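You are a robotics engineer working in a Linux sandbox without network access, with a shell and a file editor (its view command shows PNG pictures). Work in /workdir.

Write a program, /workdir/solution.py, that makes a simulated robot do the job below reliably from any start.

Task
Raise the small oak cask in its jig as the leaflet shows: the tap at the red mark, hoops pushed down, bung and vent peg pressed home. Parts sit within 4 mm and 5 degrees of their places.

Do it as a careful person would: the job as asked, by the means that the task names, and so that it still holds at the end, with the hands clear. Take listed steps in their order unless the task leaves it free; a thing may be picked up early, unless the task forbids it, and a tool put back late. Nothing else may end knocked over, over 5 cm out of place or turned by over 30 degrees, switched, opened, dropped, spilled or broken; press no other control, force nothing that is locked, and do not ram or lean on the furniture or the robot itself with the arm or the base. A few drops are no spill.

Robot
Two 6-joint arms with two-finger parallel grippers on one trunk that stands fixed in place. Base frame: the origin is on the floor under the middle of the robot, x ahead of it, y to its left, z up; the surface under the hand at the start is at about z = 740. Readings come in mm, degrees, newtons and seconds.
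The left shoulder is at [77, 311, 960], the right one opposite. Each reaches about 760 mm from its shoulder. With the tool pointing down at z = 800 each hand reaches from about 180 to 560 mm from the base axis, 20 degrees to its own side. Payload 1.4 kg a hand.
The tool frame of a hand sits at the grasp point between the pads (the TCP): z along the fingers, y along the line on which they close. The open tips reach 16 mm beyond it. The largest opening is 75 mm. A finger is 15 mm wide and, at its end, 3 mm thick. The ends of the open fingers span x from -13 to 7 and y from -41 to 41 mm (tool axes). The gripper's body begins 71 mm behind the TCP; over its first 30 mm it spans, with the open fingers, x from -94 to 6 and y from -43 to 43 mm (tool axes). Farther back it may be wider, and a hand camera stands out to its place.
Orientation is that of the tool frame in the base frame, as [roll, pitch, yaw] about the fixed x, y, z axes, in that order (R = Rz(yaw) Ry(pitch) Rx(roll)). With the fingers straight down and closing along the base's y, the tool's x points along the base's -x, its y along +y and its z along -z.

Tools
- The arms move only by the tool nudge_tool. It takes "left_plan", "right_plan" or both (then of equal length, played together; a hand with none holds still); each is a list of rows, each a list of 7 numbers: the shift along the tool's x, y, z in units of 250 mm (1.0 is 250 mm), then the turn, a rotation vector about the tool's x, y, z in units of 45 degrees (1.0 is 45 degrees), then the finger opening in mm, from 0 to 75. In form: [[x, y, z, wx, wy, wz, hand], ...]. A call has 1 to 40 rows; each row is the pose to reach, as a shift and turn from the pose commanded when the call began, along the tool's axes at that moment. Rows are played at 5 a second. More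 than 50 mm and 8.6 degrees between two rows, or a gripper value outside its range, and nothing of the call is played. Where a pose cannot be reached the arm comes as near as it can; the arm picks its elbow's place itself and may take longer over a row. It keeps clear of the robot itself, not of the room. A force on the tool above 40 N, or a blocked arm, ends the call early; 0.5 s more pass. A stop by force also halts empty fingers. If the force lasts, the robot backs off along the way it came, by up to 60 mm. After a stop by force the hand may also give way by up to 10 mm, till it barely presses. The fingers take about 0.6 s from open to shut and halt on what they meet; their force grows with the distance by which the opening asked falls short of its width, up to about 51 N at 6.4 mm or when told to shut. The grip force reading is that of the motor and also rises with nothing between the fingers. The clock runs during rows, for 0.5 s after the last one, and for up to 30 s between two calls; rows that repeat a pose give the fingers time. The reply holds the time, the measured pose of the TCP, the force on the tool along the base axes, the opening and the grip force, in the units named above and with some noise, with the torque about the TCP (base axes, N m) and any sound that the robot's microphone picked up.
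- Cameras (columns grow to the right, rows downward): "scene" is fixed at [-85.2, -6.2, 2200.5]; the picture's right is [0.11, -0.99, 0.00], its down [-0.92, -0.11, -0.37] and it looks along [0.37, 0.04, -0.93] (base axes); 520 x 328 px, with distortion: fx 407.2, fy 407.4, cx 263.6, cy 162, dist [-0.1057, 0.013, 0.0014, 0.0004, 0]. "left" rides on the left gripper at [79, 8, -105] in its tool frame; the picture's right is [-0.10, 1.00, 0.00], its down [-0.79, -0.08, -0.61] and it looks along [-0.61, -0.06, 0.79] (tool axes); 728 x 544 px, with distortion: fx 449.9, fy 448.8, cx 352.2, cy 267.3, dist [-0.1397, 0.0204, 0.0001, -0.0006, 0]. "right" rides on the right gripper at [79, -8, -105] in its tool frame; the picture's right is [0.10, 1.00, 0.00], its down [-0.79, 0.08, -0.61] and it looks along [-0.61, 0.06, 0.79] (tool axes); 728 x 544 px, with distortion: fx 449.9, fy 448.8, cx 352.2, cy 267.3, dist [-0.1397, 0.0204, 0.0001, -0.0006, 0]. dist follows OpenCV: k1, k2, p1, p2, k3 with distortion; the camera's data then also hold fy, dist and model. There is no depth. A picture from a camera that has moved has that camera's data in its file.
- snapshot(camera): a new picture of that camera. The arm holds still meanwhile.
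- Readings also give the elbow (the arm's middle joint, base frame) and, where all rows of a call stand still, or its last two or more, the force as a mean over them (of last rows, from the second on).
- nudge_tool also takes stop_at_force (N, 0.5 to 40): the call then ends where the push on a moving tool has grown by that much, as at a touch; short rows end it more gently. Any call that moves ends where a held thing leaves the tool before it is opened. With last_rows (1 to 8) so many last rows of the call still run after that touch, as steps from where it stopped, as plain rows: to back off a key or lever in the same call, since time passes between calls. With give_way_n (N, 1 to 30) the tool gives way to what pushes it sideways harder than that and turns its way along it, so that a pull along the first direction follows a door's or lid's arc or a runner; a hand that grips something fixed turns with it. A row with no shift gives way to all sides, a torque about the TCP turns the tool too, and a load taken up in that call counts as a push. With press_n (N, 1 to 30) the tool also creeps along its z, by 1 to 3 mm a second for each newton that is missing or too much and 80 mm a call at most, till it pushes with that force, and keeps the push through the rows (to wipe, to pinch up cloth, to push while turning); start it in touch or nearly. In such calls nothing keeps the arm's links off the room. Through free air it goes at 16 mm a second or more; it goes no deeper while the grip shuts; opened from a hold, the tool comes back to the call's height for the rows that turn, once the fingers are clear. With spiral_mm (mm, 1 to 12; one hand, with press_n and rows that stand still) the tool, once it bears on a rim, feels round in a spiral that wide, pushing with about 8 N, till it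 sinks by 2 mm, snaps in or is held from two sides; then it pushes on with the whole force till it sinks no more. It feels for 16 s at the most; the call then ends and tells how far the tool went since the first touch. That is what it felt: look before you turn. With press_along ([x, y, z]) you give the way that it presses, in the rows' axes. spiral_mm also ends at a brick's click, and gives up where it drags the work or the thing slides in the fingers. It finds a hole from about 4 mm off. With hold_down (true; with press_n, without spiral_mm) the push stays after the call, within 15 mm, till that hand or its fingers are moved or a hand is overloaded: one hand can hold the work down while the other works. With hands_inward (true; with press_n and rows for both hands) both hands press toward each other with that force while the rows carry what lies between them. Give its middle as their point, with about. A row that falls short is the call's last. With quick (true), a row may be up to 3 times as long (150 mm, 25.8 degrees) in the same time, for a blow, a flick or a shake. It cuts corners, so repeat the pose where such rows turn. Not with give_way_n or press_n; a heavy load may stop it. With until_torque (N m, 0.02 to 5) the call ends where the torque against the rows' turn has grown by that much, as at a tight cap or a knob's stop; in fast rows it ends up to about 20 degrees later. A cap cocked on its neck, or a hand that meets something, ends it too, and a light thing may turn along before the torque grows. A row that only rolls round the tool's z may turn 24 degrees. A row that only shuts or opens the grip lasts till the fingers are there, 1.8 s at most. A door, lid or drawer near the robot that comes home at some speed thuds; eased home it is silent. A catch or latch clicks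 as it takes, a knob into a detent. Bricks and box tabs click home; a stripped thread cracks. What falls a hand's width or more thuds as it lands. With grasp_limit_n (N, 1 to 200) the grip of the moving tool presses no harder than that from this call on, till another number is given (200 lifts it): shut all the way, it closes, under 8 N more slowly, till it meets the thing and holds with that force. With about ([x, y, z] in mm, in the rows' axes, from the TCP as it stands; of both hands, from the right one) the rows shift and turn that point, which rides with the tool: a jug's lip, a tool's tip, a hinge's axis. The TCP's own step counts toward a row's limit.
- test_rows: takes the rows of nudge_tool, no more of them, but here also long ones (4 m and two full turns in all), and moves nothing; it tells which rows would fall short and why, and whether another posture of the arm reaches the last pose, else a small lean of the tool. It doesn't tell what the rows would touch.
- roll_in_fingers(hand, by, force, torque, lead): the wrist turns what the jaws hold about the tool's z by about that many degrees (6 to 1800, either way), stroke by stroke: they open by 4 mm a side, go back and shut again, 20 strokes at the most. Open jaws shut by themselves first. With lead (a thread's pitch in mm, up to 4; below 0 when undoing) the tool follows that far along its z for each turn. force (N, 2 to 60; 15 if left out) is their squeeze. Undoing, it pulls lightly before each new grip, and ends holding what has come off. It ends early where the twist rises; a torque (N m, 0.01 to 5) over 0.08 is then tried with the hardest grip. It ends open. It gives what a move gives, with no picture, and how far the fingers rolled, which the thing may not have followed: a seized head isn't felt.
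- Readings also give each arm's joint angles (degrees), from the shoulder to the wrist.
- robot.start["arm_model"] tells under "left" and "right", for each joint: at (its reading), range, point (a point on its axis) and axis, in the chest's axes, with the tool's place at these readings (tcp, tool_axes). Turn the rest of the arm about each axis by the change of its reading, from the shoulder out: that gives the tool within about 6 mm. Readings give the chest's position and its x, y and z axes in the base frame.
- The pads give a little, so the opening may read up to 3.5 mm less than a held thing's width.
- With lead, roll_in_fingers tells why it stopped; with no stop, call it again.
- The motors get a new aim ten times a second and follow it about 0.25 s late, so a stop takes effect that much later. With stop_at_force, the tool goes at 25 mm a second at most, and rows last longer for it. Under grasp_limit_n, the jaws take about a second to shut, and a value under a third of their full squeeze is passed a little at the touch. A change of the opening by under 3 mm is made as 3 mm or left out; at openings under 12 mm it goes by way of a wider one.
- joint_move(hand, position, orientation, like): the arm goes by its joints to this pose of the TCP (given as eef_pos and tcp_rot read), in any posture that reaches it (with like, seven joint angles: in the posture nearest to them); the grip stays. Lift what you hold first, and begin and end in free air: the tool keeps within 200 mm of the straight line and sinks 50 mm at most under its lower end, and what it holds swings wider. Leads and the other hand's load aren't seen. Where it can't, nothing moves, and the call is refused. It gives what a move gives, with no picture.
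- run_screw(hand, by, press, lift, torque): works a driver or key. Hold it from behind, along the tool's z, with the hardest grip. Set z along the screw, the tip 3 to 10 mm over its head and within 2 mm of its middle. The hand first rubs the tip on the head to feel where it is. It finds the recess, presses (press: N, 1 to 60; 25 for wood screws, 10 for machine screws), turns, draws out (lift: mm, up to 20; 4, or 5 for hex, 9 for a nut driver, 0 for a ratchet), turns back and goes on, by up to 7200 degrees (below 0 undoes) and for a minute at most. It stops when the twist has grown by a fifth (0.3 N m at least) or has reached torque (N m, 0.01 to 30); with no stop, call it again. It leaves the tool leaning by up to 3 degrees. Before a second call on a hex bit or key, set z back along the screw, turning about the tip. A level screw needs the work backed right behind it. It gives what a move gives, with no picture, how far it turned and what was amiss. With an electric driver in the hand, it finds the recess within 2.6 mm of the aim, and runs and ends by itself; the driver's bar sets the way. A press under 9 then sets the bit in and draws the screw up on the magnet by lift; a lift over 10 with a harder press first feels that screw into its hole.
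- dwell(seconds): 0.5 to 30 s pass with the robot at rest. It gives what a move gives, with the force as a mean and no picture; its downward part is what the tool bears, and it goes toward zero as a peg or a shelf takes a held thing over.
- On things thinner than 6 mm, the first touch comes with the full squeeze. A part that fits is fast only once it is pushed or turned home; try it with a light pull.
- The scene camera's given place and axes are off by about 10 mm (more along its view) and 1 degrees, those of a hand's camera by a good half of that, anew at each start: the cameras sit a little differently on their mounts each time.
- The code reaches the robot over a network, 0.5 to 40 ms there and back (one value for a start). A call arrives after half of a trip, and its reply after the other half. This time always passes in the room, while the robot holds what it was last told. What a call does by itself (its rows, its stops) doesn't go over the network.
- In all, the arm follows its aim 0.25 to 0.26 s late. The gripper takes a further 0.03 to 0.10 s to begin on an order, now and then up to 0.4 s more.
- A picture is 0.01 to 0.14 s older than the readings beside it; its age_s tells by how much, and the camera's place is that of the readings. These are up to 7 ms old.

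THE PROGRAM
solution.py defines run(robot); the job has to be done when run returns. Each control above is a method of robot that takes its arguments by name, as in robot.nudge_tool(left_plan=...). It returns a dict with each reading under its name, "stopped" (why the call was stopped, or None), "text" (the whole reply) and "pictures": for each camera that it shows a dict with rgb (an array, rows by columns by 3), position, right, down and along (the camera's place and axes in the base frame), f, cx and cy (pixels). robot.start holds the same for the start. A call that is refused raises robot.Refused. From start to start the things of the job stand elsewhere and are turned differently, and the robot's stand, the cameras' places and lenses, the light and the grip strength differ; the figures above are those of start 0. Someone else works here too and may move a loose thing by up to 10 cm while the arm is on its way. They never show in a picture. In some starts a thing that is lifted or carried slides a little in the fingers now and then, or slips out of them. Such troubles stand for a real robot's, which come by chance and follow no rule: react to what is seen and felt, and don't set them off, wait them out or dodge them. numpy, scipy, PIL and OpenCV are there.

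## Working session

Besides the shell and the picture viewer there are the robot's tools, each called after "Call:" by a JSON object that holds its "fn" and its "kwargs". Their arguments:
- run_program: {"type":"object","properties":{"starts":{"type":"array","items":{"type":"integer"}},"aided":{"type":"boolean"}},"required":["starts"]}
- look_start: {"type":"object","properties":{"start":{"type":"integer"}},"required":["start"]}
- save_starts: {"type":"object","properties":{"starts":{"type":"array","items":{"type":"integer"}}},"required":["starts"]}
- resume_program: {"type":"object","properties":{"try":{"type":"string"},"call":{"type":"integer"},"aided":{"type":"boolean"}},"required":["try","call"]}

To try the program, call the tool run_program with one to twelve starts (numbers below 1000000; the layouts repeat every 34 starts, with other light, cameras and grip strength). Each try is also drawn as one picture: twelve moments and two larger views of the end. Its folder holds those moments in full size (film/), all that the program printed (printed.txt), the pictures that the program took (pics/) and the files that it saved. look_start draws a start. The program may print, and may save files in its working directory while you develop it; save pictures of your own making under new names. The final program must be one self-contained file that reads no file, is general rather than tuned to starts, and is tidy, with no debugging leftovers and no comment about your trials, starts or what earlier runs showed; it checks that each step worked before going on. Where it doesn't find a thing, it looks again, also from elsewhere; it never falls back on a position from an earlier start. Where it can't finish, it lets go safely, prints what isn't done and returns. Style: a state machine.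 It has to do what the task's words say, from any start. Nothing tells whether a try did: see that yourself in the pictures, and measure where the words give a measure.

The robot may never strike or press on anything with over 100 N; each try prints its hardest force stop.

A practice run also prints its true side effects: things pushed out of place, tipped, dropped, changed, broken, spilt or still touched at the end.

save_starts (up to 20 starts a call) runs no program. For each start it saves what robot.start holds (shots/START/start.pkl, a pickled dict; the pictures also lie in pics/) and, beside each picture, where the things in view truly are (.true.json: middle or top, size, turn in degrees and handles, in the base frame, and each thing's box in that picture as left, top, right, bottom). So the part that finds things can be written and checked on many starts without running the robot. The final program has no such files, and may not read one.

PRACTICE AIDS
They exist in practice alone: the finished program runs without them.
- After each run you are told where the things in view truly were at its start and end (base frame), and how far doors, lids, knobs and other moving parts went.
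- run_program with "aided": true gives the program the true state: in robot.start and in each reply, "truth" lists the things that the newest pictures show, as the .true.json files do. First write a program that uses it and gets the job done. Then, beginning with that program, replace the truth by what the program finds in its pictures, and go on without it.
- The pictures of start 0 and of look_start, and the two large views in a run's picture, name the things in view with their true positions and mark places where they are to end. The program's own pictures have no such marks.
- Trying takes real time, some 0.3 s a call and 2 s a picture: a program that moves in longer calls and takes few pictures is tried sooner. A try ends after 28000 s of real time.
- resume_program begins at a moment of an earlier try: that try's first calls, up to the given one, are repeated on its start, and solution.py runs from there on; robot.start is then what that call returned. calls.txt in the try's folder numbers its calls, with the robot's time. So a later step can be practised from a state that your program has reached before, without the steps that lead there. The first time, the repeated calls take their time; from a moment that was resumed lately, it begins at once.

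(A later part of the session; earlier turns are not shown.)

```bash
cd /workdir/dev; cat src/80_handle.py src/85_steps.py src/87_top.py
```

```text
# ---------------------------------------------------------------- handling

IN_HAND = np.array([1.3, 1.2, 1.3, 0.5, 1.5, 0.5])
STANDING = np.array([0.5, 1.2, 0.4, 0.5, 1.6, 0.8])


def footing(cell):
    """The jig and what lies at the foot of the cask, as marks for the cameras."""
    return [body for body in cell.group(cell.bodies["jig"]) if body.pose[2, 3] < TABLE + 40 and body not in cell.staves()]


def offset(target, body, point=(0, 0, 0)):
    """How far a point of a body is from where a target pose has it, in the target's axes."""
    return apply(inv(target) @ body.pose, point) - point


def loose_camera(view, middle, doubt, riders=()):
    return Loose(view, doubt * np.array([1, 1, 0.6, 0.16, 0.16, 0.16]), inv(view.pose) @ shift(*middle), riders)


def align(cell, view, anchors, middle, doubt=3.0):
    """Corrects the pose of a fresh view, and of its arm near a point, against things whose places are known."""
    arm = cell.arms[view.hand]
    if anchors:
        loose = loose_camera(view, middle, doubt, [arm.held] if arm.held else [])
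        if not any(seen(result, 0.55) for result in fit([view], anchors, cell.scene, [loose], [loose]).values()):
            loose.set(np.zeros(6))
    arm.local = view.pose @ inv(arm.calibration.tool(view.q) @ arm.calibration.mount())
    return view


def locate(cell, views, anchors, body, sigma, pivot=np.eye(4), doubt=3.0):
    """Fits a body to fresh views, which are aligned with the anchors. Returns whether it was seen.

    A poor fit is tried again with more freedom. If it stays poor, the body keeps its pose.
    """
    middle, anchors = apply(body.pose, body.shape.middle), [anchor for anchor in anchors if anchor is not body]
    for view in views:
        align(cell, view, anchors, middle, doubt)
    trials = [(0.45, {thing: thing.pose for thing in (body, *views)})]
    for freedom in (1, 3):
        loose = Loose(body, freedom * np.asarray(sigma), pivot)
        cameras = [loose_camera(view, middle, doubt) for view in views if anchors]
        quality = fit(views, [*anchors, body], cell.scene, [loose, *cameras], [loose])[body].overall
        trials.append((quality - 0.03 * (freedom - 1), {thing: thing.pose for thing in (body, *views)}))
        for thing, at in trials[0][1].items():
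            thing.pose = at
        if quality > 0.64:
            break
    best = max(trials, key=lambda trial: trial[0])
    for thing, at in best[1].items():
        thing.pose = at
    for view in views:
        align(cell, view, [], middle)
    for arm in cell.arms.values():
        if arm.held is body:
            arm.take(body)
        arm.carry()
    return best is not trials[0]


def sight_held(cell, arm, eyes, anchors, doubt=1.0):
    """Corrects where an arm's load is, from the cameras of some arms."""
    return locate(cell, [cell.look(eye) for eye in eyes], anchors, arm.held, doubt * IN_HAND, inv(arm.grip) @ shift(0, 0, 10))


def go(cell, arm, posture, opening=None):
    """Travels to a posture; the other arm is parked first if it is in the way."""
    other = cell.other(arm)
    arm.local = np.eye(4)
    if apart(arm.spheres(posture[None]), other.spheres(other.q))[0] < 45:
        cell.park(other)
    try:
        arm.travel(posture, opening)
    except NoWay:
        cell.park(other)
        arm.travel(posture, opening)


def watch(cell, arm, points, skip=(), planned=(), along=np.zeros(3), elevation=(15, 60)):
    """Brings an arm's camera to where it sees the points, clear of the postures planned for the other arm.

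    A line of sight that follows the given direction is preferred. If there is no such place, the arm is parked.
    Returns whether it watches.
    """
    other, middle = cell.other(arm), points.mean(0)
    arm.local = np.eye(4)
    for distance in ((180, 300), (280, 430)):
        options = np.r_[[arm.q], cell.viewpoints(arm, middle, distance, elevation, 12000, 170)]
        for posture in planned:
            options = options[apart(arm.spheres(options), other.spheres(posture)) > 45] if len(options) else options
        if not len(options):
            continue
        gaps, shown = arm.gaps(options), cell.visible(arm, options, points, skip).mean(1)
        sight = (arm.tool(options) @ arm.calibration.mount())[:, :3, 3] - middle
        merit = 8 * shown - norm(sight) / 100 - norm((options - arm.q) * arm.LEVER) / 700
        merit += 0.4 * (options == arm.q).all(1) + np.minimum(gaps, 40) / 30 + np.abs(unit(sight[:, :2]) @ along[:2])
        rise = np.degrees(np.arcsin(unit(sight)[:, 2]))
        able = (gaps > 18) & (shown > 0.2) & (rise > elevation[0] - 5) & (rise < elevation[1] + 5)
        for posture in options[able][np.argsort(-merit[able])[:3]]:
            with suppress(NoWay):
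                if (posture != arm.q).any():
                    arm.travel(posture, 75)
                return True
    cell.park(arm)
    return False


def reach_for(cell, move):
    """Brings the open fingers round a part, looking at it twice on the way."""
    arm, body, pinch = move.arm, move.body, move.pinch
    in_jig = body.stand is cell.bodies["jig"]
    anchors = footing(cell) if in_jig else cell.group(body.stand)
    go(cell, arm, arm.calibration.solve(raised(body.pose @ move.grasp, pinch.lift))[0], pinch.opening)
    for height, doubt in ((pinch.depth + 5, 4.0), (0, 1.5)):
        if body.shape in (STAVE, TAP_STAVE) and anchors:
            sigma, pivot = np.array([1, 1, 0.3, 0.5, 0.7, 1]) * (1 + in_jig * doubt / 4), shift(*FOOT)
        elif anchors:
            sigma, pivot = [1.5, 1.5, 0.5, 0.6, 0.6, 1], np.eye(4)
        else:
            sigma, pivot = doubt * np.array([1, 1, 0.6, 0.16, 0.16, 0.5]), shift(*apply(move.grasp, [0, 0, 10]))
        if not locate(cell, [cell.look(arm)], anchors, body, sigma, pivot, doubt):
            raise Lost(body, f"the {body.name} is not where it was")
        arm.settle(raised(body.pose @ move.grasp, height), 1.5 + height / 8, (0, 0, 12), 2 if height else 3)


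def pick(cell, move):
    """Takes a part and lifts it clear."""
    arm, body, pinch = move.arm, move.body, move.pinch
    slot = slot_of(cell, body)
    away = pinch.lift * UP if slot is None else body.pose[:3, :3] @ way_in(cell, slot)
    reach_for(cell, move)
    hold = move.hold
    arm.shut(pinch.width)
    if pinch is BY_FACES and not 6 < arm.width < 9.2:
        hold = raised(hold, 3.5 * np.sign(arm.width - 8))
        arm.set_opening(pinch.opening)
        arm.settle(body.pose @ hold, 1.5, (0, 0, 12), 2)
        arm.shut(pinch.width)
    if not 0.55 * pinch.width < arm.width < pinch.width + 4:
        let_go(arm, pinch)
        raise Lost(body, f"the fingers have missed the {body.name}")
    body.pose, body.stand = arm.tool() @ inv(hold), None
    arm.take(body)
    arm.ease(raised(arm.tool(), 24), fade=0)
    arm.slide(raised(arm.tool(), away - 24 * UP))


def square_up(cell, move):
    """Turns the bottom where it lies, by closing the fingers askew on its bar."""
    arm, body = move.arm, move.body
    reach_for(cell, move)
    arm.shut(16, 17.0)
    turned = arm.tool() @ inv(move.hold)
    body.pose = on_table(*turned[:2, 3], heading(turned[:, 0]), body.pose[2, 3] - TABLE)
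    arm.set_opening(40)
    arm.slide(raised(arm.tool(), 30))
    if not locate(cell, [cell.look(arm)], [], body, [6, 6, 1, 0.3, 0.3, 6]):
        raise Lost(body, "the bottom has not turned as meant")


def bring(cell, arm, pinch, targets):
    """Carries the held part to above the best of its targets, and returns that one."""
    index = cheapest(arm, arm.held, pinch, inv(arm.grip)[None], np.zeros(1), targets)[2]
    if index is None:
        raise Trouble(f"the {arm.held.name} cannot be set down as it is held")
    go(cell, arm, arm.calibration.solve(raised(targets[index], pinch.lift) @ inv(arm.grip))[0])
    return targets[index]


def within_reach(arm, targets, point):
    """The least tip of the held part about one of its points that lets the arm reach all the targets."""
    a, b = grid(*[np.arange(-4, 4.1, 0.5)] * 2)
    tips = shift(*point) @ turn(0, a) @ turn(1, b) @ shift(*-point)
    room = arm.solve(targets[:, None] @ tips @ inv(arm.grip))[1].min(0)
    return tips[np.argmax(np.minimum(room, 5) - 0.7 * np.hypot(a, b))]


def steer(arm, target, point=(0, 0, 0), within=1.0, tries=3):
    """Moves the held part through free air to a pose, with most care for one of its points."""
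    arm.settle(target @ inv(arm.grip), within, apply(arm.grip, point), tries)


def bear(arm, target, force, point=(0, 0, 0), fade=2, tremor=1.5):
    """Moves the held part to a pose while one of its points pushes with a force (N, in the pose's axes)."""
    arm.ease(target @ inv(arm.grip), 2.0, target[:3, :3] @ force, apply(arm.grip, point), fade, tremor)


def let_go(arm, pinch):
    """Opens the fingers a little and lifts them off."""
    arm.take(None)
    arm.ease(arm.tool(), fade=4, tremor=1.2)
    arm.set_opening(pinch.width + RELEASE)
    arm.ease(raised(arm.tool(), pinch.depth + 4), fade=0, tremor=1.5)
    arm.slide(raised(arm.tool(), pinch.lift - pinch.depth - 4))


# ---------------------------------------------------------------- putting parts in place

def lay_in_jig(cell, arm, pinch, targets):
    """Sets the held hoop or bottom down in the jig."""
    body, anchors = arm.held, footing(cell)
    target = bring(cell, arm, pinch, targets)
    for _ in range(3):
        for height, doubt in ((17, 2.5), (12, 1.0)):
            sight_held(cell, arm, [arm], anchors, doubt)
            steer(arm, raised(target, height), within=height / 12)
        bear(arm, raised(target, -1), -2.5 * UP, fade=6, tremor=1.8)
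        if offset(target, body)[2] < 3:
            break
        arm.ease(raised(arm.tool(), 17))
    let_go(arm, pinch)
    body.pose, body.stand = target, cell.bodies["jig"]
    if not locate(cell, [cell.look(arm)], anchors, body, [1, 1, 0.3, 0.3, 0.3, 1.5 * (body.shape is BOTTOM)]):
        raise Lost(body, f"the {body.name} is not seen in the jig")
    error = untwist(inv(target) @ body.pose)
    if norm(error[:3]) > 3.5 or norm(error[3:]) > 4.5:
        raise Lost(body, f"the {body.name} does not lie as it should")
    body.pose = target @ twist(error * [1, 1, 0, 0, 0, 1] * (body.shape is BOTTOM))


def feel_for_groove(arm, seat, tip, free_side):
    """Puts the held stave's foot on the hoop, slides it inward until it drops, and lets it down along the hoop.

    Returns where the foot has got to, in the seat's frame.
    """
    def foot():
        return offset(seat, arm.held, FOOT)

    def push(x, y, z, outward, down, fade=2):
        bear(arm, seat @ shift(x, y * free_side, z) @ tip, [outward, 0, -down], FOOT, fade)

    push(6, 0, 19, 0, 1.2)
    for side, inward, down in ((0, 0.5, 1.6), (1.5, 0.9, 1.6), (1.5, 0.3, 3), (3.5, 1.4, 1.6), (3, 0.3, 3), (-2, 1.4, 2), (-1.5, 0.3, 4)):
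        if foot()[2] > 17.5 and foot()[0] > -8:
            push(0, side, 19.5, -inward, down)
    for side, outward, down in ((0, 0.1, 1), (1.5, 0.6, 2.5), (-1.5, -0.3, 4), (0, 0, 7)):
        before = np.inf
        while (down == 1 or foot()[2] > 2.8) and foot()[0] < 3.5 + 20 * (down == 1) and foot()[2] < min(18.5, before - 1.5):
            before = foot()[2]
            push(0.3, side, max(before - 4, 0), outward, down, 1)
    return foot()


def stand_in_slot(cell, arm, pinch, slot):
    """Sets the held stave in a slot, while the other arm watches."""
    stave, other, jig, anchors = arm.held, cell.other(arm), cell.bodies["jig"], footing(cell)
    seat, way = jig.pose @ SLOTS[slot], way_in(cell, slot)
    stations = seat @ shift(*np.array([way * [1.5, 1.5, 1], way, [6, 0, 27], [0, 0, 0]]).T)
    planned, room = arm.calibration.solve(stations @ within_reach(arm, stations[1:], FOOT) @ inv(arm.grip))
    first = 0 if room[0] > 8 and arm.gaps(planned[:1], skip=[other])[0] > 6 else 1
    go(cell, arm, planned[first])
    marks = np.r_[apply(stave.pose, [(62, y, z) for y in (-17, 17) for z in (0, 5, 60, 135)]),
                  apply(seat, [(66, y, 22) for y in (-25, 0, 25)]), apply(jig.pose, ring(100, 14, 4, 45))]
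    eyes = [other] * watch(cell, other, marks, [stave], planned[first:], 1.5 * arm.tool()[:3, 1]) + [arm]
    sight_held(cell, arm, eyes, anchors, 1.3)
    aim = seat
    for attempt in range(5):
        tip = within_reach(arm, stations[2:], FOOT)
        for x in (15, 6, 6, 6)[way[0] < 12 or attempt > 0:]:
            steer(arm, aim @ shift(x, 0, 27) @ tip, FOOT, 1.8, 2)
            sight_held(cell, arm, eyes[:1], anchors, 0.6)
            if (np.abs(offset(aim, stave, FOOT)[:2] - [6, 0]) < [3, 2]).all():
                break
        foot = feel_for_groove(arm, aim, tip, (np.sign(way[1]) or 1) * (-1) ** (attempt // 2))
        if foot[2] < 3.5:
            break
        arm.ease(np.array([raised(stave.pose, 29 - foot[2]), aim @ shift(8, 0, 29) @ tip]) @ inv(arm.grip), fade=0)
        aim = aim @ shift(-6 if foot[2] < 11 and foot[0] > 2 else 4 if foot[0] < -6 else 0, 0, 0)
    else:
        arm.ease(stations[1] @ tip @ inv(arm.grip), fade=0)
        raise Trouble(f"the {stave.name} has not gone into the groove")
    if abs(foot[1]) > 1.5:
        bear(arm, aim @ shift(0, -0.5 * foot[1], foot[2]) @ tip, [0, 0, -0.9], FOOT, 4)
    let_go(arm, pinch)
    stave.pose, stave.stand = seat, jig
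    view = cell.look(eyes[0])
    if not locate(cell, [view], anchors, stave, STANDING, shift(*FOOT)) and expect(view, stave, cell.scene(view)).firm.sum() > 25:
        raise Lost(stave, f"the {stave.name} does not stand in its slot")


# ---------------------------------------------------------------- the top of the cask

RIM = 165.0
SEATS = {"copper hoop": 106.8, "second iron hoop": 145.0, "head": 157.0, "bung": 165.0, "peg": 180.0}
FINGERTIP = np.array([(x, y, 15.8) for x in (-3.9, 6.3) for y in (-1.6, 1.6)])


def leans(cell, view):
    """By how many degrees each stave leans outward, judged by the bright line of its rim; 0 where that does not show."""
    angles = np.arange(-2, 8, 0.2)
    a, r = grid(np.radians(np.linspace(-13, 13, 7)), [58.8, 54.3, 63.8])
    poses = cell.bodies["jig"].pose @ SLOTS[:, None] @ shift(*FOOT) @ turn(1, angles) @ shift(*-FOOT)
    pixels, shown = view.shows(apply(poses, np.c_[r * np.cos(a), r * np.sin(a), 150 + 0 * r]).reshape(-1, len(r), 3))
    light, shown = [each.reshape(10, len(angles), 7, 3) for each in (sample(view.light()[1], pixels).mean(-1), shown)]
    ridge = np.sort((light[..., 0] - light[..., 1:].max(-1)) * shown.all(-1), -1)[..., -4]
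    return angles[ridge.argmax(1)] * (ridge.max(1) > 0.2)


def view_cask(cell, height, elevation):
    """A picture of the cask round some height above the jig, by the arm that can take it; aligned with the jig."""
    jig = cell.bodies["jig"]
    marks = apply(jig.pose, np.r_[ring(75, height, 12), ring(110, 14, 4, 45)])
    for arm in sorted(cell.arms.values(), key=lambda arm: norm(arm.tool()[:2, 3] - jig.pose[:2, 3])):
        if not arm.held and watch(cell, arm, marks, elevation=elevation):
            return align(cell, cell.look(arm), footing(cell), marks[:12].mean(0))
    raise Trouble("no camera can get a view of the cask")


def prod(cell, azimuth, height, start, end):
    """Pushes toward the cask's axis with the closed fingertips, from one radius to another."""
    spot = cell.bodies["jig"].pose @ turn(2, azimuth) @ shift(start + 8, 0, height)
    out, side, roll = grid(np.arange(-10, 61, 10), np.arange(-60, 61, 10), np.arange(0, 360, 30))
    turns = turn(1, out) @ turn(0, side) @ DOWN @ turn(2, roll)
    tips = FINGERTIP[apply(turns, FINGERTIP)[..., 0].argmin(1)]
    tools, inward = spot @ turns @ shift(*-tips.T), -spot[:3, 0]
    costs = np.array([rate(arm, raised(tools, 5 * inward), 0, 30 * UP - 8 * inward, least=0.3) for arm in cell.arms.values()])
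    costs += ((out - 20) / 20) ** 2 + (side / 40) ** 2
    if np.isinf(costs).all():
        return False
    which, best = np.unravel_index(costs.argmin(), costs.shape)
    arm, tool = cell.arms[HANDS[which]], tools[best]
    go(cell, arm, arm.calibration.solve(raised(tool, 30))[0], 0)
    align(cell, cell.look(arm), footing(cell), spot[:3, 3], 2.0)
    arm.settle(tool, 2.0, tips[best], 2)
    arm.ease(raised(tool, (start + 8 - end) * inward), 3.0, fade=3, tremor=1.6)
    arm.ease(np.array([tool, raised(tool, 30)]), 6.0, fade=0)
    return True


def gather_staves(cell):
    """Stands up the staves that lean far out. The tap stave never stays upright by itself. Returns how they lean."""
    prodded = np.zeros(10)
    while True:
        lean = leans(cell, view_cask(cell, RIM, (45, 85)))
        for stave in cell.staves():
            slot = slot_of(cell, stave)
            stave.pose = cell.bodies["jig"].pose @ SLOTS[slot] @ shift(*FOOT) @ turn(1, max(lean[slot], 0)) @ shift(*-FOOT)
        worst = 1 + (lean * (prodded < 2))[1:].argmax()
        if lean[worst] * (prodded[worst] < 2) < 2.4 or prodded.sum() > 6:
            return lean
        prod(cell, 180 + 36 * worst, RIM - 8, 62.3 + 2.5 * lean[worst], 63 - 2.5 * prodded[worst])
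        prodded[worst] += 1


def hover(cell, arm, pinch, targets, anchors):
    """Lines the held part up just above the best of its targets. Returns that target, and the arms that watch."""
    body, other = arm.held, cell.other(arm)
    target = bring(cell, arm, pinch, targets)
    marks = apply(target, np.r_[ring(body.shape.half[0] + 2, 1, 8), ring(body.shape.half[0] + 2, 12, 8)])
    planned = [arm.q, arm.calibration.solve(raised(target, -10) @ inv(arm.grip))[0]]
    eyes = [other] * watch(cell, other, marks, [body], planned, arm.tool()[:3, 1], (25, 65)) + [arm]
    sight_held(cell, arm, eyes, anchors, 2.0)
    steer(arm, raised(target, 13), within=2.0, tries=2)
    if not sight_held(cell, arm, eyes, anchors, 0.8):
        raise Lost(body, f"the {body.name} is not seen in the fingers")
    return target, eyes


def hook(arm, target, azimuth, tip, start, pull, depth):
    """Dips one side of the held part past the rim, draws it against the staves there, and levels it.

    The part starts so far out toward that side, or in if that is below zero. Returns whether it has gone down.
    """
    side = azimuth - heading(target[:, 0])
    inward = -np.sign(start) * turn(2, side)[:3, 0]

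    def at(out, z, share):
        return target @ turn(2, side) @ shift(out, 0, z) @ turn(1, share * tip) @ turn(2, -side)

    dip = 0.8 * np.sign(start) + 0.5
    arm.ease(at(start, 13, 1) @ inv(arm.grip), fade=0)
    steer(arm, at(start, dip, 1), within=2.5, tries=2)
    bear(arm, at(0, dip - 2, 1), pull * inward)
    bear(arm, at(0, -0.5 * depth, 0.3), 0.8 * pull * inward - 0.8 * UP)
    bear(arm, at(-1.5 * (pull == 0), -depth, 0), -0.5 * UP, fade=4)
    return offset(target, arm.held)[2] < -0.6 * depth
```

```bash
cd /workdir/dev; cat dbg.py top.py exp6.py; echo ------; cat exp15.py; echo -----; cat exp14.py; cat build.py lg.sh
```

```text
# ---- practice only
import pickle as _pk, time as _tm, sys as _sys, traceback as _tb
np.set_printoptions(precision=1,suppress=True,linewidth=200)
DBG=SimpleNamespace(snaps=0,calls=0,fits=[],truth={},t0=_tm.time(),clock=0,log=[])
SHAPES={k:v for k,v in list(globals().items()) if isinstance(v,Shape)}
_LOG=open('log.txt','w')
def P(*a):
    print('[%d %ds %ds]'%(DBG.calls,DBG.clock,_tm.process_time()),*[('%.2f'%x if isinstance(x,(float,np.floating)) else x) for x in a],file=_LOG,flush=True)
class Rec:
    def __init__(s,r): s._r=r; s.start=r.start; s.Refused=r.Refused; [p.__setitem__('id','000_'+c) for c,p in (r.start.get('pictures') or {}).items()]; DBG.truth=r.start.get('truth',[])
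    def __getattr__(s,n):
        f=getattr(s._r,n)
        def g(**k):
            r=f(**k); DBG.calls+=1; DBG.clock=r.get('clock',DBG.clock)
            for c,p in (r.get('pictures') or {}).items(): p['id']='%03d_%s'%(DBG.calls,c); p['k']=DBG.snaps; DBG.snaps+=1
            if r.get('truth'): DBG.truth=r['truth']
            if r.get('stopped') or any(w in r['text'] for w in ('short','sound','heard','reach','click','thud')): P('REPLY',n,r.get('stopped'),[l for l in r['text'].split('\n') if not l.startswith(('left_','right_','chest','clock'))])
            if 'clock' in r and 'left_eef_pos' in r: DBG.last=r
            return r
        return g
_vinit=View.__init__
def _vi(s,picture,at,hand=None):
    _vinit(s,picture,at,hand); s.meta={k:v for k,v in picture.items() if k!='rgb'}
View.__init__=_vi
def _sh(sh):
    for k,v in SHAPES.items():
        if v is sh: return k
    return ('raw',sh.planes,sh.kinds,sh.tubes,sh.edges,sh.corners)
_fit=fit
def fit(views,bodies,scene,loose,coarse=()):
    ids={}; B=[]
    def ref(b):
        if b not in ids: ids[b]=len(B); B.append([b,b.pose.copy()])
        return ids[b]
    rec=dict(call=DBG.calls,by=_sys._getframe(1).f_code.co_name,views=[(v.meta,v.pose.copy(),v.hand,[ref(b) for b in scene(v)]) for v in views],bodies=[ref(b) for b in bodies])
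    key=lambda t:('v',views.index(t)) if isinstance(t,View) else ('b',ref(t))
    rec['loose']=[([key(t) for t in l.seats if not isinstance(t,View) or t in views],l.sigma,l.frame,l in coarse) for l in loose]
    r=_fit(views,bodies,scene,loose,coarse)
    rec['B']=[(b.name,_sh(b.shape),p,b.pose.copy()) for b,p in B]; rec['after']=[v.pose.copy() for v in views]; rec['res']=[vars(r[b]) for b in bodies]
    DBG.fits.append(rec)
    if rec['by'] not in QUIET: P(' fit#%d'%(len(DBG.fits)-1),rec['by'],[v.meta['id'] for v in views][:3],' '.join('%s %.2f/%.2f/%d'%(b.name,r[b].share,r[b].faint,r[b].count) for b in bodies if r[b].count),*[l.state*l.sigma for l in loose[:4]])
    return r
QUIET={'sight_fingers','sight_jig','refine'}
def guarded(f):
    def run(robot):
        try: f(Rec(robot))
        except BaseException as e: _tb.print_exc(file=_LOG); _LOG.flush(); print('CRASH',repr(e))
        _pk.dump((DBG.fits,DBG.log),open('fits.pkl','wb'))
    return run
import io as _io, glob as _gl
def _glob_ids():
    G={k:v for k,v in globals().items() if isinstance(v,(Shape,Pinch,type)) and not k.startswith('_') and getattr(v,'__module__',None)==Shape.__module__}
    G.update({'PIN%d'%i:p for i,p in enumerate(PINCHES.values())}); return G
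def ckpt(tag,obj,robot):
    G={id(v):k for k,v in _glob_ids().items()}
    class K(_pk.Pickler):
        def persistent_id(s,o): return 'ROBOT' if o is robot else G.get(id(o))
    f=_io.BytesIO(); K(f).dump(obj)
    key=(round(DBG.last['clock'],1),tuple(np.round(DBG.last['left_eef_pos'],1)),tuple(np.round(DBG.last['right_eef_pos'],1)))
    _pk.dump((key,DBG.calls,f.getvalue()),open('ckpt_%04d.pkl'%DBG.calls,'wb')); P('CKPT',tag)
def restore(robot):
    st=robot.start
    if not st.get('clock'): return None
    G=_glob_ids(); best=None
    for f in _gl.glob('/workdir/runs/*/ckpt_*.pkl'):
        key,calls,data=_pk.load(open(f,'rb')); d=abs(key[0]-st['clock'])/20+norm(np.subtract(key[1],st['left_eef_pos']))+norm(np.subtract(key[2],st['right_eef_pos']))
        if best is None or d<best[0]: best=(d,f,calls,data)
    class U(_pk.Unpickler):
        def persistent_load(s,k): return robot if k=='ROBOT' else G[k]
    DBG.calls=best[2]; DBG.last=st; P('RESUME',best[1],best[0]); return U(_io.BytesIO(best[3])).load()
def truth(name,near=None):
    T=[t for t in DBG.truth if name in t['name']]
    return T if near is None else min(T,key=lambda t:norm(np.subtract(t['centre'],near)),default=None)
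def ut(T): return untwist(T)

def _wrap(name,after):
    f=globals()[name]
    def g(*a,**k):
        r=f(*a,**k); after(r,*a,**k); return r
    globals()[name]=g
_off=offset
def _rel(b):
    c=DBG.cell; J=c.bodies['jig'].pose
    if b.shape in (STAVE,TAP_STAVE):
        k=int(norm(apply(J@SLOTS,[FOOT])[:,0]-apply(b.pose,FOOT)).argmin()); return k,_off(J@SLOTS[k],b,FOOT),ut(inv(J@SLOTS[k])@b.pose)[3:]
    T=inv(J)@b.pose; return T[:3,3],np.degrees(T[:2,2]),round(float(heading(T[:,0])),1)
_wrap('bear',lambda r,arm,target,force,point=(0,0,0),*a,**k: P('  bear',np.array(force,float),'->',*_rel(arm.held),'w',arm.width))
_wrap('steer',lambda r,arm,target,point=(0,0,0),*a,**k: P('  steer',_off(target,arm.held,point)))
_wrap('locate',lambda r,cell,views,anchors,body,*a,**k: P('  locate',body.name,r,*(_rel(body) if norm(body.pose[:2,3]-cell.bodies['jig'].pose[:2,3])<60 else ())))
_wrap('reach_for',lambda r,cell,m: P('  reached',m.body.name,m.arm.hand,'lean %d'%np.degrees(np.arccos(-m.grasp[2,2])).round(),'skew %d'%untwist(m.grasp@inv(m.hold))[5].round(),'err',apply(m.arm.tool(),[0,0,12])-apply(m.body.pose@m.grasp,[0,0,12])))
_wrap('pick',lambda r,cell,m: P('  picked',m.body.name,m.arm.hand,'w',m.arm.width,'q',m.arm.q))
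_wrap('watch',lambda r,cell,arm,points,*a,**k: P('  watch from',(arm.tool()@arm.calibration.mount())[:3,3]-points.mean(0)))
_ease=Arm.ease
def _e(s,T,step=4.0,force=None,point=(0,0,0),fade=8,tremor=1.8):
    q0=s.q.copy(); _ease(s,T,step,force,point,fade,tremor)
    if 0: DBG.log.append(('sag',s.hand,s.q.copy(),s.command-s.q,s.held and s.held.name,s.held and s.grip.copy(),s.force.copy(),q0))
Arm.ease=_e
_play=Arm.play
def _p(s,Q):
    A=np.r_[[s.q],Q]; lead=s.lead(Q[-1]).copy(); _play(s,Q); DBG.log.append(('play',s.hand,A[-4:],s.q.copy(),lead,s.held and s.held.name))
Arm.play=_p
def mark(tag,cell,robot): cell.note(robot.dwell(seconds=0.5)); ckpt(tag,cell,robot)
def tr(*n):
    return ' '.join('%s%s/%s'%(t['name'].split()[0],tuple(int(x) for x in t['centre']),t['tilt']) for t in DBG.truth if any(k in t['name'] for k in n) and norm(np.subtract(t['centre'][:2],DBG.cell.bodies['jig'].pose[:2,3]))<120)
def tilts():
    d={int(round(((t['yaw']+90)%360)/36))%10:t['tilt'] for t in DBG.truth if 'stave' in t['name']}
    return ''.join(str(int(d[k])) if k in d else '?' for k in range(10))
def stir(arm,target,radius,down,turns=1.0,phase=0):
    a=np.arange(0,360*turns+1,30); r=np.interp(a,[0,60,a[-1]-120,a[-1]],[0.3,1,1,0])*radius; a=a+phase
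    arm.ease(target@shift(r*np.cos(np.radians(a)),r*np.sin(np.radians(a)),0)@inv(arm.grip),4.0,-down*UP,apply(arm.grip,[0,0,0]),2,1.5)
def hoops(cell):
    a,b=cell.bodies['first iron hoop'],cell.bodies['second iron hoop']
    if a.pose[1,3]>b.pose[1,3]: a.pose,b.pose=b.pose,a.pose
def mark(tag,cell,robot): cell.note(robot.dwell(seconds=0.5)); ckpt(tag,cell,robot)
@guarded
def run(robot):
    cell=DBG.cell=restore(robot)
    if cell is None:
        cell=DBG.cell=Cell(robot); survey(cell); hoops(cell); mark('surveyed',cell,robot)
    jig=cell.bodies['jig']
    for n,TG in (('first iron hoop',jig.pose@shift(0,0,15)@AROUND),('bottom',jig.pose@shift(0,0,29)@turn(2,[90,-90]))):
        b=cell.bodies[n]
        if b.stand is jig: continue
        for k in range(4):
            m=plan_move(cell,b,PINCHES[b.shape],TG)
            if m: break
            square_up(cell,plan_turn(cell,b,TG)); P('TURNED',ut(b.pose),truth('bottom'))
        pick(cell,m)
        if n=='bottom': sight_held(cell,m.arm,[m.arm],[],2.5)
        try: lay_in_jig(cell,m.arm,m.pinch,TG)
        except Lost as e: P('LOST',e,truth('bottom'),truth('hoop'))
        mark(n,cell,robot)
    while any(s.stand is not jig for s in cell.staves()):
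        m=StavePlanner(cell).first_move(); P('MOVE',m.body.name,slot_of(cell,m.body),'->',m.slot,m.arm.hand,STAVE_PINCHES.index(m.pinch),'lean',np.degrees(np.arccos(-m.grasp[2,2])))
        for k in range(3):
            keep=m.body.pose.copy(),m.body.stand
            try: pick(cell,m); break
            except Lost as e:
                P('LOST',e,truth('stave',apply(keep[0],[62,0,75]))); m.body.pose,m.body.stand=keep; m.arm.set_opening(m.pinch.opening); m.arm.slide(raised(m.arm.tool(),25))
                if k==2: raise
        for k in range(4):
            try: stand_in_slot(cell,m.arm,m.pinch,m.slot); break
            except Trouble as e:
                P('TROUBLE',e)
                if m.body.stand is jig: break
                if k==3 or m.arm.held is None: raise
        P('TRUTH',truth('stave',apply(m.body.pose,[62,0,75]))); mark('stave',cell,robot)
    for a in cell.arms.values(): cell.park(a)
    mark('all',cell,robot)
------
def snap(cell,arm,*n):
    cell.robot.snapshot(camera=arm.hand); P('   TRUE',tr(*n),tilts())
_wrap('hook',lambda r,*a:P('  hook',r))
_wrap('leans',lambda r,*a:P('  leans',r,tilts()))
_wrap('prod',lambda r,cell,*a:P('  prod',r,a))
@guarded
def run(robot):
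    cell=DBG.cell=restore(robot); jig=cell.bodies['jig']; B=cell.bodies
    b=cell.bodies['copper hoop']
    if 0:
        lean=gather_staves(cell); mark('gathered',cell,robot)
        TG=jig.pose@shift(0,0,RIM)@AROUND
        m=plan_move(cell,b,PINCHES[COPPER],TG); pick(cell,m); arm=m.arm
        T,eyes=hover(cell,arm,m.pinch,TG,footing(cell)); snap(cell,eyes[0],'copper'); mark('hover',cell,robot)
        ok=hook(arm,T,heading(jig.pose[:,0])+180,8,max(2.55*lean[0],6)-1,0,11); snap(cell,eyes[0],'copper')
        if not ok: return
        let_go(arm,m.pinch); snap(cell,eyes[0],'copper')
    if 1:
        for s in cell.staves(): s.pose=jig.pose@SLOTS[slot_of(cell,s)]
        b.stand=jig
        for az in (-18,100,-130,20,180,-70):
            b.pose=jig.pose@shift(0,0,SEATS[b.name])
            v=view_cask(cell,115,(15,40)); ok=locate(cell,[v],footing(cell),b,[1,1,1,.7,.7,.01]); P('DOWN?',ok,tr('copper'),tilts())
            if ok and b.pose[2,3]<TABLE+111: break
            b.pose=jig.pose@shift(0,0,145); prod(cell,az,153,73,64)
        else: return
        b.pose=jig.pose@shift(0,0,SEATS[b.name]); mark('copper',cell,robot)
    for name,z0,args,force in (('second iron hoop',165,(5,5,0.7,9),2),('head',165,(5,-5,0.7,8),3),('bung',178,None,25),('peg',193,None,25)):
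        b=B[name]; anchors=[x for x in cell.group(jig) if x.pose[2,3]>TABLE+100]+cell.staves()*(name in ('second iron hoop','head'))
        if b.stand is jig: continue
        TG=jig.pose@shift(0,0,z0)@AROUND; n=name.split()[-1].replace('hoop','iron')
        m=plan_move(cell,b,PINCHES[b.shape],TG); pick(cell,m); arm=m.arm; other=cell.other(arm)
        T,eyes=hover(cell,arm,m.pinch,TG,anchors); snap(cell,other,n); mark('hover '+name,cell,robot)
        if args:
            for az in (0,40,-40):
                ok=hook(arm,T,heading(arm.kinematics.base-T[:3,3])+az,*args); snap(cell,other,n)
                if ok: break
                arm.ease(raised(arm.tool(),10),fade=0)
        else:
            steer(arm,raised(T,4)); sight_held(cell,arm,eyes,anchors,0.5); snap(cell,other,n)
            bear(arm,raised(T,-2),[0,0,-1.0]); snap(cell,other,n)
            for r in (3,6,9):
                if offset(T,b)[2]<-4: break
                stir(arm,raised(T,-2),r,1.0); P('stir',offset(T,b)); snap(cell,other,n)
        if offset(T,b)[2]>-4: P('NOT IN'); return
        for f in (2,5,10,15,20,25):
            if f<=force: bear(arm,raised(T,-8),[0,0,-f]); P(arm.force); snap(cell,other,n)
        bear(arm,raised(T,-8),[0,0,0])
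        let_go(arm,m.pinch); v=cell.look(other); P(tr(n),tilts())
        b.pose=raised(T,SEATS[name]-z0); b.stand=jig
        P(locate(cell,[v,cell.look(arm)],anchors,b,[1,1,2,1,1,0.01])); b.pose=raised(T,SEATS[name]-z0); mark(name,cell,robot)
-----
def snap(cell,arm,*n):
    cell.robot.snapshot(camera=arm.hand); P('   TRUE',tr(*n),tilts())
_wrap('hook',lambda r,*a:P('  hook',r))
_wrap('leans',lambda r,*a:P('  leans',r,tilts()))
_wrap('prod',lambda r,cell,*a:P('  prod',r,a))
@guarded
def run(robot):
    cell=DBG.cell=restore(robot); jig=cell.bodies['jig']; B=cell.bodies
    b=cell.bodies['copper hoop']
    if b.stand is not jig:
        lean=gather_staves(cell); mark('gathered',cell,robot)
        TG=jig.pose@shift(0,0,RIM)@AROUND
        m=plan_move(cell,b,PINCHES[COPPER],TG); pick(cell,m); arm=m.arm
        T,eyes=hover(cell,arm,m.pinch,TG,footing(cell)); snap(cell,eyes[0],'copper'); mark('hover',cell,robot)
        ok=hook(arm,T,heading(jig.pose[:,0])+180,8,max(2.55*lean[0],6)-1,0,11); snap(cell,eyes[0],'copper')
        if not ok: return
        let_go(arm,m.pinch); snap(cell,eyes[0],'copper')
        for s in cell.staves(): s.pose=jig.pose@SLOTS[slot_of(cell,s)]
        b.stand=jig
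        for az in (180,60,-60,120,-120,20):
            b.pose=jig.pose@shift(0,0,SEATS[b.name])
            v=view_cask(cell,115,(15,40)); ok=locate(cell,[v],footing(cell),b,[1,1,1,.7,.7,.01]); P('DOWN?',ok,tr('copper'),tilts())
            if ok and b.pose[2,3]<TABLE+111: break
            b.pose=jig.pose@shift(0,0,145); prod(cell,az,153,73,64)
        else: return
        b.pose=jig.pose@shift(0,0,SEATS[b.name]); mark('copper',cell,robot)
    for name,z0,args,force in (('second iron hoop',165,(5,5,0.7,9),2),('head',165,(5,-5,0.7,8),3),('bung',178,None,25),('peg',193,None,25)):
        b=B[name]; anchors=[x for x in cell.group(jig) if x.pose[2,3]>TABLE+100]+cell.staves()*(name in ('second iron hoop','head'))
        if b.stand is jig: continue
        TG=jig.pose@shift(0,0,z0)@AROUND; n=name.split()[-1].replace('hoop','iron')
        m=plan_move(cell,b,PINCHES[b.shape],TG); pick(cell,m); arm=m.arm; other=cell.other(arm)
        T,eyes=hover(cell,arm,m.pinch,TG,anchors); snap(cell,other,n); mark('hover '+name,cell,robot)
        if args:
            for az in (0,40,-40):
                ok=hook(arm,T,heading(arm.kinematics.base-T[:3,3])+az,*args); snap(cell,other,n)
                if ok: break
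                arm.ease(raised(arm.tool(),10),fade=0)
        else:
            steer(arm,raised(T,4)); sight_held(cell,arm,eyes,anchors,0.5); snap(cell,other,n)
            bear(arm,raised(T,-2),[0,0,-1.0]); snap(cell,other,n)
            for r in (3,6,9):
                if offset(T,b)[2]<-4: break
                stir(arm,raised(T,-2),r,1.0); P('stir',offset(T,b)); snap(cell,other,n)
        if offset(T,b)[2]>-4: P('NOT IN'); return
        for f in (2,5,10,15,20,25):
            if f<=force: bear(arm,raised(T,-8),[0,0,-f]); P(arm.force); snap(cell,other,n)
        bear(arm,raised(T,-8),[0,0,0])
        let_go(arm,m.pinch); v=cell.look(other); P(tr(n),tilts())
        b.pose=raised(T,SEATS[name]-z0); b.stand=jig
        P(locate(cell,[v,cell.look(arm)],anchors,b,[1,1,2,1,1,0.01])); b.pose=raised(T,SEATS[name]-z0); mark(name,cell,robot)
import glob,sys,os
parts=[f for f in sorted(glob.glob('/workdir/dev/src/*.py'))]
s=''.join(open(f).read() for f in parts)
for x in sys.argv[1:]: s+='\n\n'+open('/workdir/dev/'+x).read()
compile(s,'solution.py','exec'); open('/workdir/solution.py','w').write(s); print(len(s.splitlines()),'lines')
#!/bin/bash
# lg.sh run from to : compact log between call numbers
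awk -v a=$2 -v b=$3 '{n=substr($1,2)+0; if(n>=a&&n<=b)print}' /workdir/runs/$1/log.txt | grep -v -E "${4:- fit#|CKPT}" | sed -E 's/^\[([0-9]+) [0-9]+s [0-9]+s\] +/\1 /; s/(first|second) rack stave [0-9]/st/g; s/ +/ /g; s/\[ /[/g; s/ \]/]/g' | cut -c1-${5:-150}
```

```bash
cd /workdir/dev; for r in 024_start13 024_start14; do tail -1 ../runs/$r/log.txt; grep TRUTH ../runs/$r/log.txt | sed -E "s/.*'tilt': ([0-9.]+).*/\1/" | tr '\n' ' '; echo; done; for r in 026 027 028 030 031; do echo == $r; ./lg.sh ${r}_start14 0 9999 | grep -E "TRUE|leans|DOWN|prod" | head -14; done; cat off.py | head -60
```

```text
[527 1120s 80s] CKPT all
1 5 4 0 3 0 2 0 0 0 
[534 1104s 88s] CKPT all
6 0 1 6 0 0 0 0 0 0 
== 026
== 027
== 028
== 030
537 leans [1.2 0.2 0.6 1.8 4.4 0. 0.4 0.2 0.2 -0.2] 2001330000
543 prod True (np.int64(324), 157.0, np.float64(73.3), np.float64(63.0))
546 leans [1.4 -0.2 -0.4 1.4 3.2 0. 1.2 1.4 1. 0.] 2001330000
552 prod True (np.int64(324), 157.0, np.float64(70.3), np.float64(60.5))
555 leans [1.6 -0.2 -0.2 -0. 3.2 0. 1.4 1.4 1. 0.] 2000330000
581 TRUE copper(486, 91, 921)/1 2000330000
589 TRUE copper(491, 91, 910)/3 1000640000
== 031
603 DOWN? False copper(494, 89, 893)/0 1001420000
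610 prod True (-18, 153, 73, 64)
613 DOWN? True copper(488, 94, 892)/12 3000000002
641 TRUE iron(490, 90, 765)/0 iron(490, 88, 933)/0 3000000002
649 TRUE iron(490, 90, 765)/0 iron(491, 89, 911)/0 4000000004
656 TRUE iron(489, 90, 765)/0 iron(491, 90, 912)/1 3000100003
663 TRUE iron(489, 90, 765)/0 iron(491, 89, 912)/1 3000100010
from core import *
import glob,os,json,re
SH={k:v for k,v in list(globals().items()) if isinstance(v,Shape)}
def unsh(s):
    if isinstance(s,str): return SH[s]
    o=Shape(); o.planes,o.kinds,o.tubes,o.edges=s[1:5]; o._cover(s[5]); return o
class Run:
    def __init__(s,name):
        s.dir=glob.glob('/workdir/runs/%s*'%name)[0] if not os.path.isdir('/workdir/runs/'+name) else '/workdir/runs/'+name
        s.fits,s.log=pickle.load(open(s.dir+'/fits.pkl','rb'))[:2]
        s.files=sorted([f for f in glob.glob(s.dir+'/pics/*.png') if not os.path.basename(f).startswith('000')],key=lambda f:int(os.path.basename(f).split('_')[0]))
        s.snaps=[int(l.split()[0]) for l in open(s.dir+'/calls.txt') if 'snapshot' in l]
        ks=[v[0]['k'] for r in s.fits for v in r['views'] if 'k' in v[0]]; s.skip=len(s.files)-1-max(ks) if ks and 'RESUME' in open(s.dir+('/log.txt' if os.path.exists(s.dir+'/log.txt') else '/printed.txt')).read(300) else 0
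        s.start=int(s.dir.split('start')[-1].split('_')[0])
    def rgb(s,meta):
        n,c=meta['id'].split('_'); n=int(n)
        f=s.dir+'/pics/000_%s.png'%c if n==0 else s.files[meta['k']+s.skip if 'k' in meta else s.snaps.index(n)]
        return cv2.imread(f)[:,:,::-1].copy()
    def view(s,meta,at,hand): 
        v=View(dict(meta,rgb=s.rgb(meta)),at,hand); v.meta=meta; return v
    def survey(s):
        V,jig,cal=s.log[0]; st=pickle.load(open('/workdir/shots/%d/start.pkl'%(s.start%34),'rb')); cell=Cell(SimpleNamespace(start=st))
        for h,a in cell.arms.items(): a.calibration.values,a.calibration.sightings,a.calibration.mounts=cal[h]
        cell.add('jig',JIG,jig); out=[]
        for meta,at,hand,q,bl in V:
            v=s.view(meta,at,hand); v.q=q; v.fingers=hand_shape(75); v.blockers=[Body(n,unsh(x),p) for n,x,p in bl]; v.cover(cell.own_hand(v)); out.append(v)
        return cell,out
    def show(s,k,scale=1,crop=None,after=True):
        r=s.fits[k]; B=[Body(n,unsh(x),p1 if after else p0) for n,x,p0,p1 in r['B']]; out=[]
        for (meta,at,hand,sc),at1 in zip(r['views'],r['after']):
            v=s.view(meta,at1 if after else at,hand); im=overlay(v,[B[i] for i in r['bodies']],[B[i] for i in sc],scale,crop)
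            cv2.putText(im:=np.ascontiguousarray(im),'#%d %s'%(k,meta['id']),(4,34),0,0.55,(0,255,255),1,cv2.LINE_AA); out.append(im)
        return out
```

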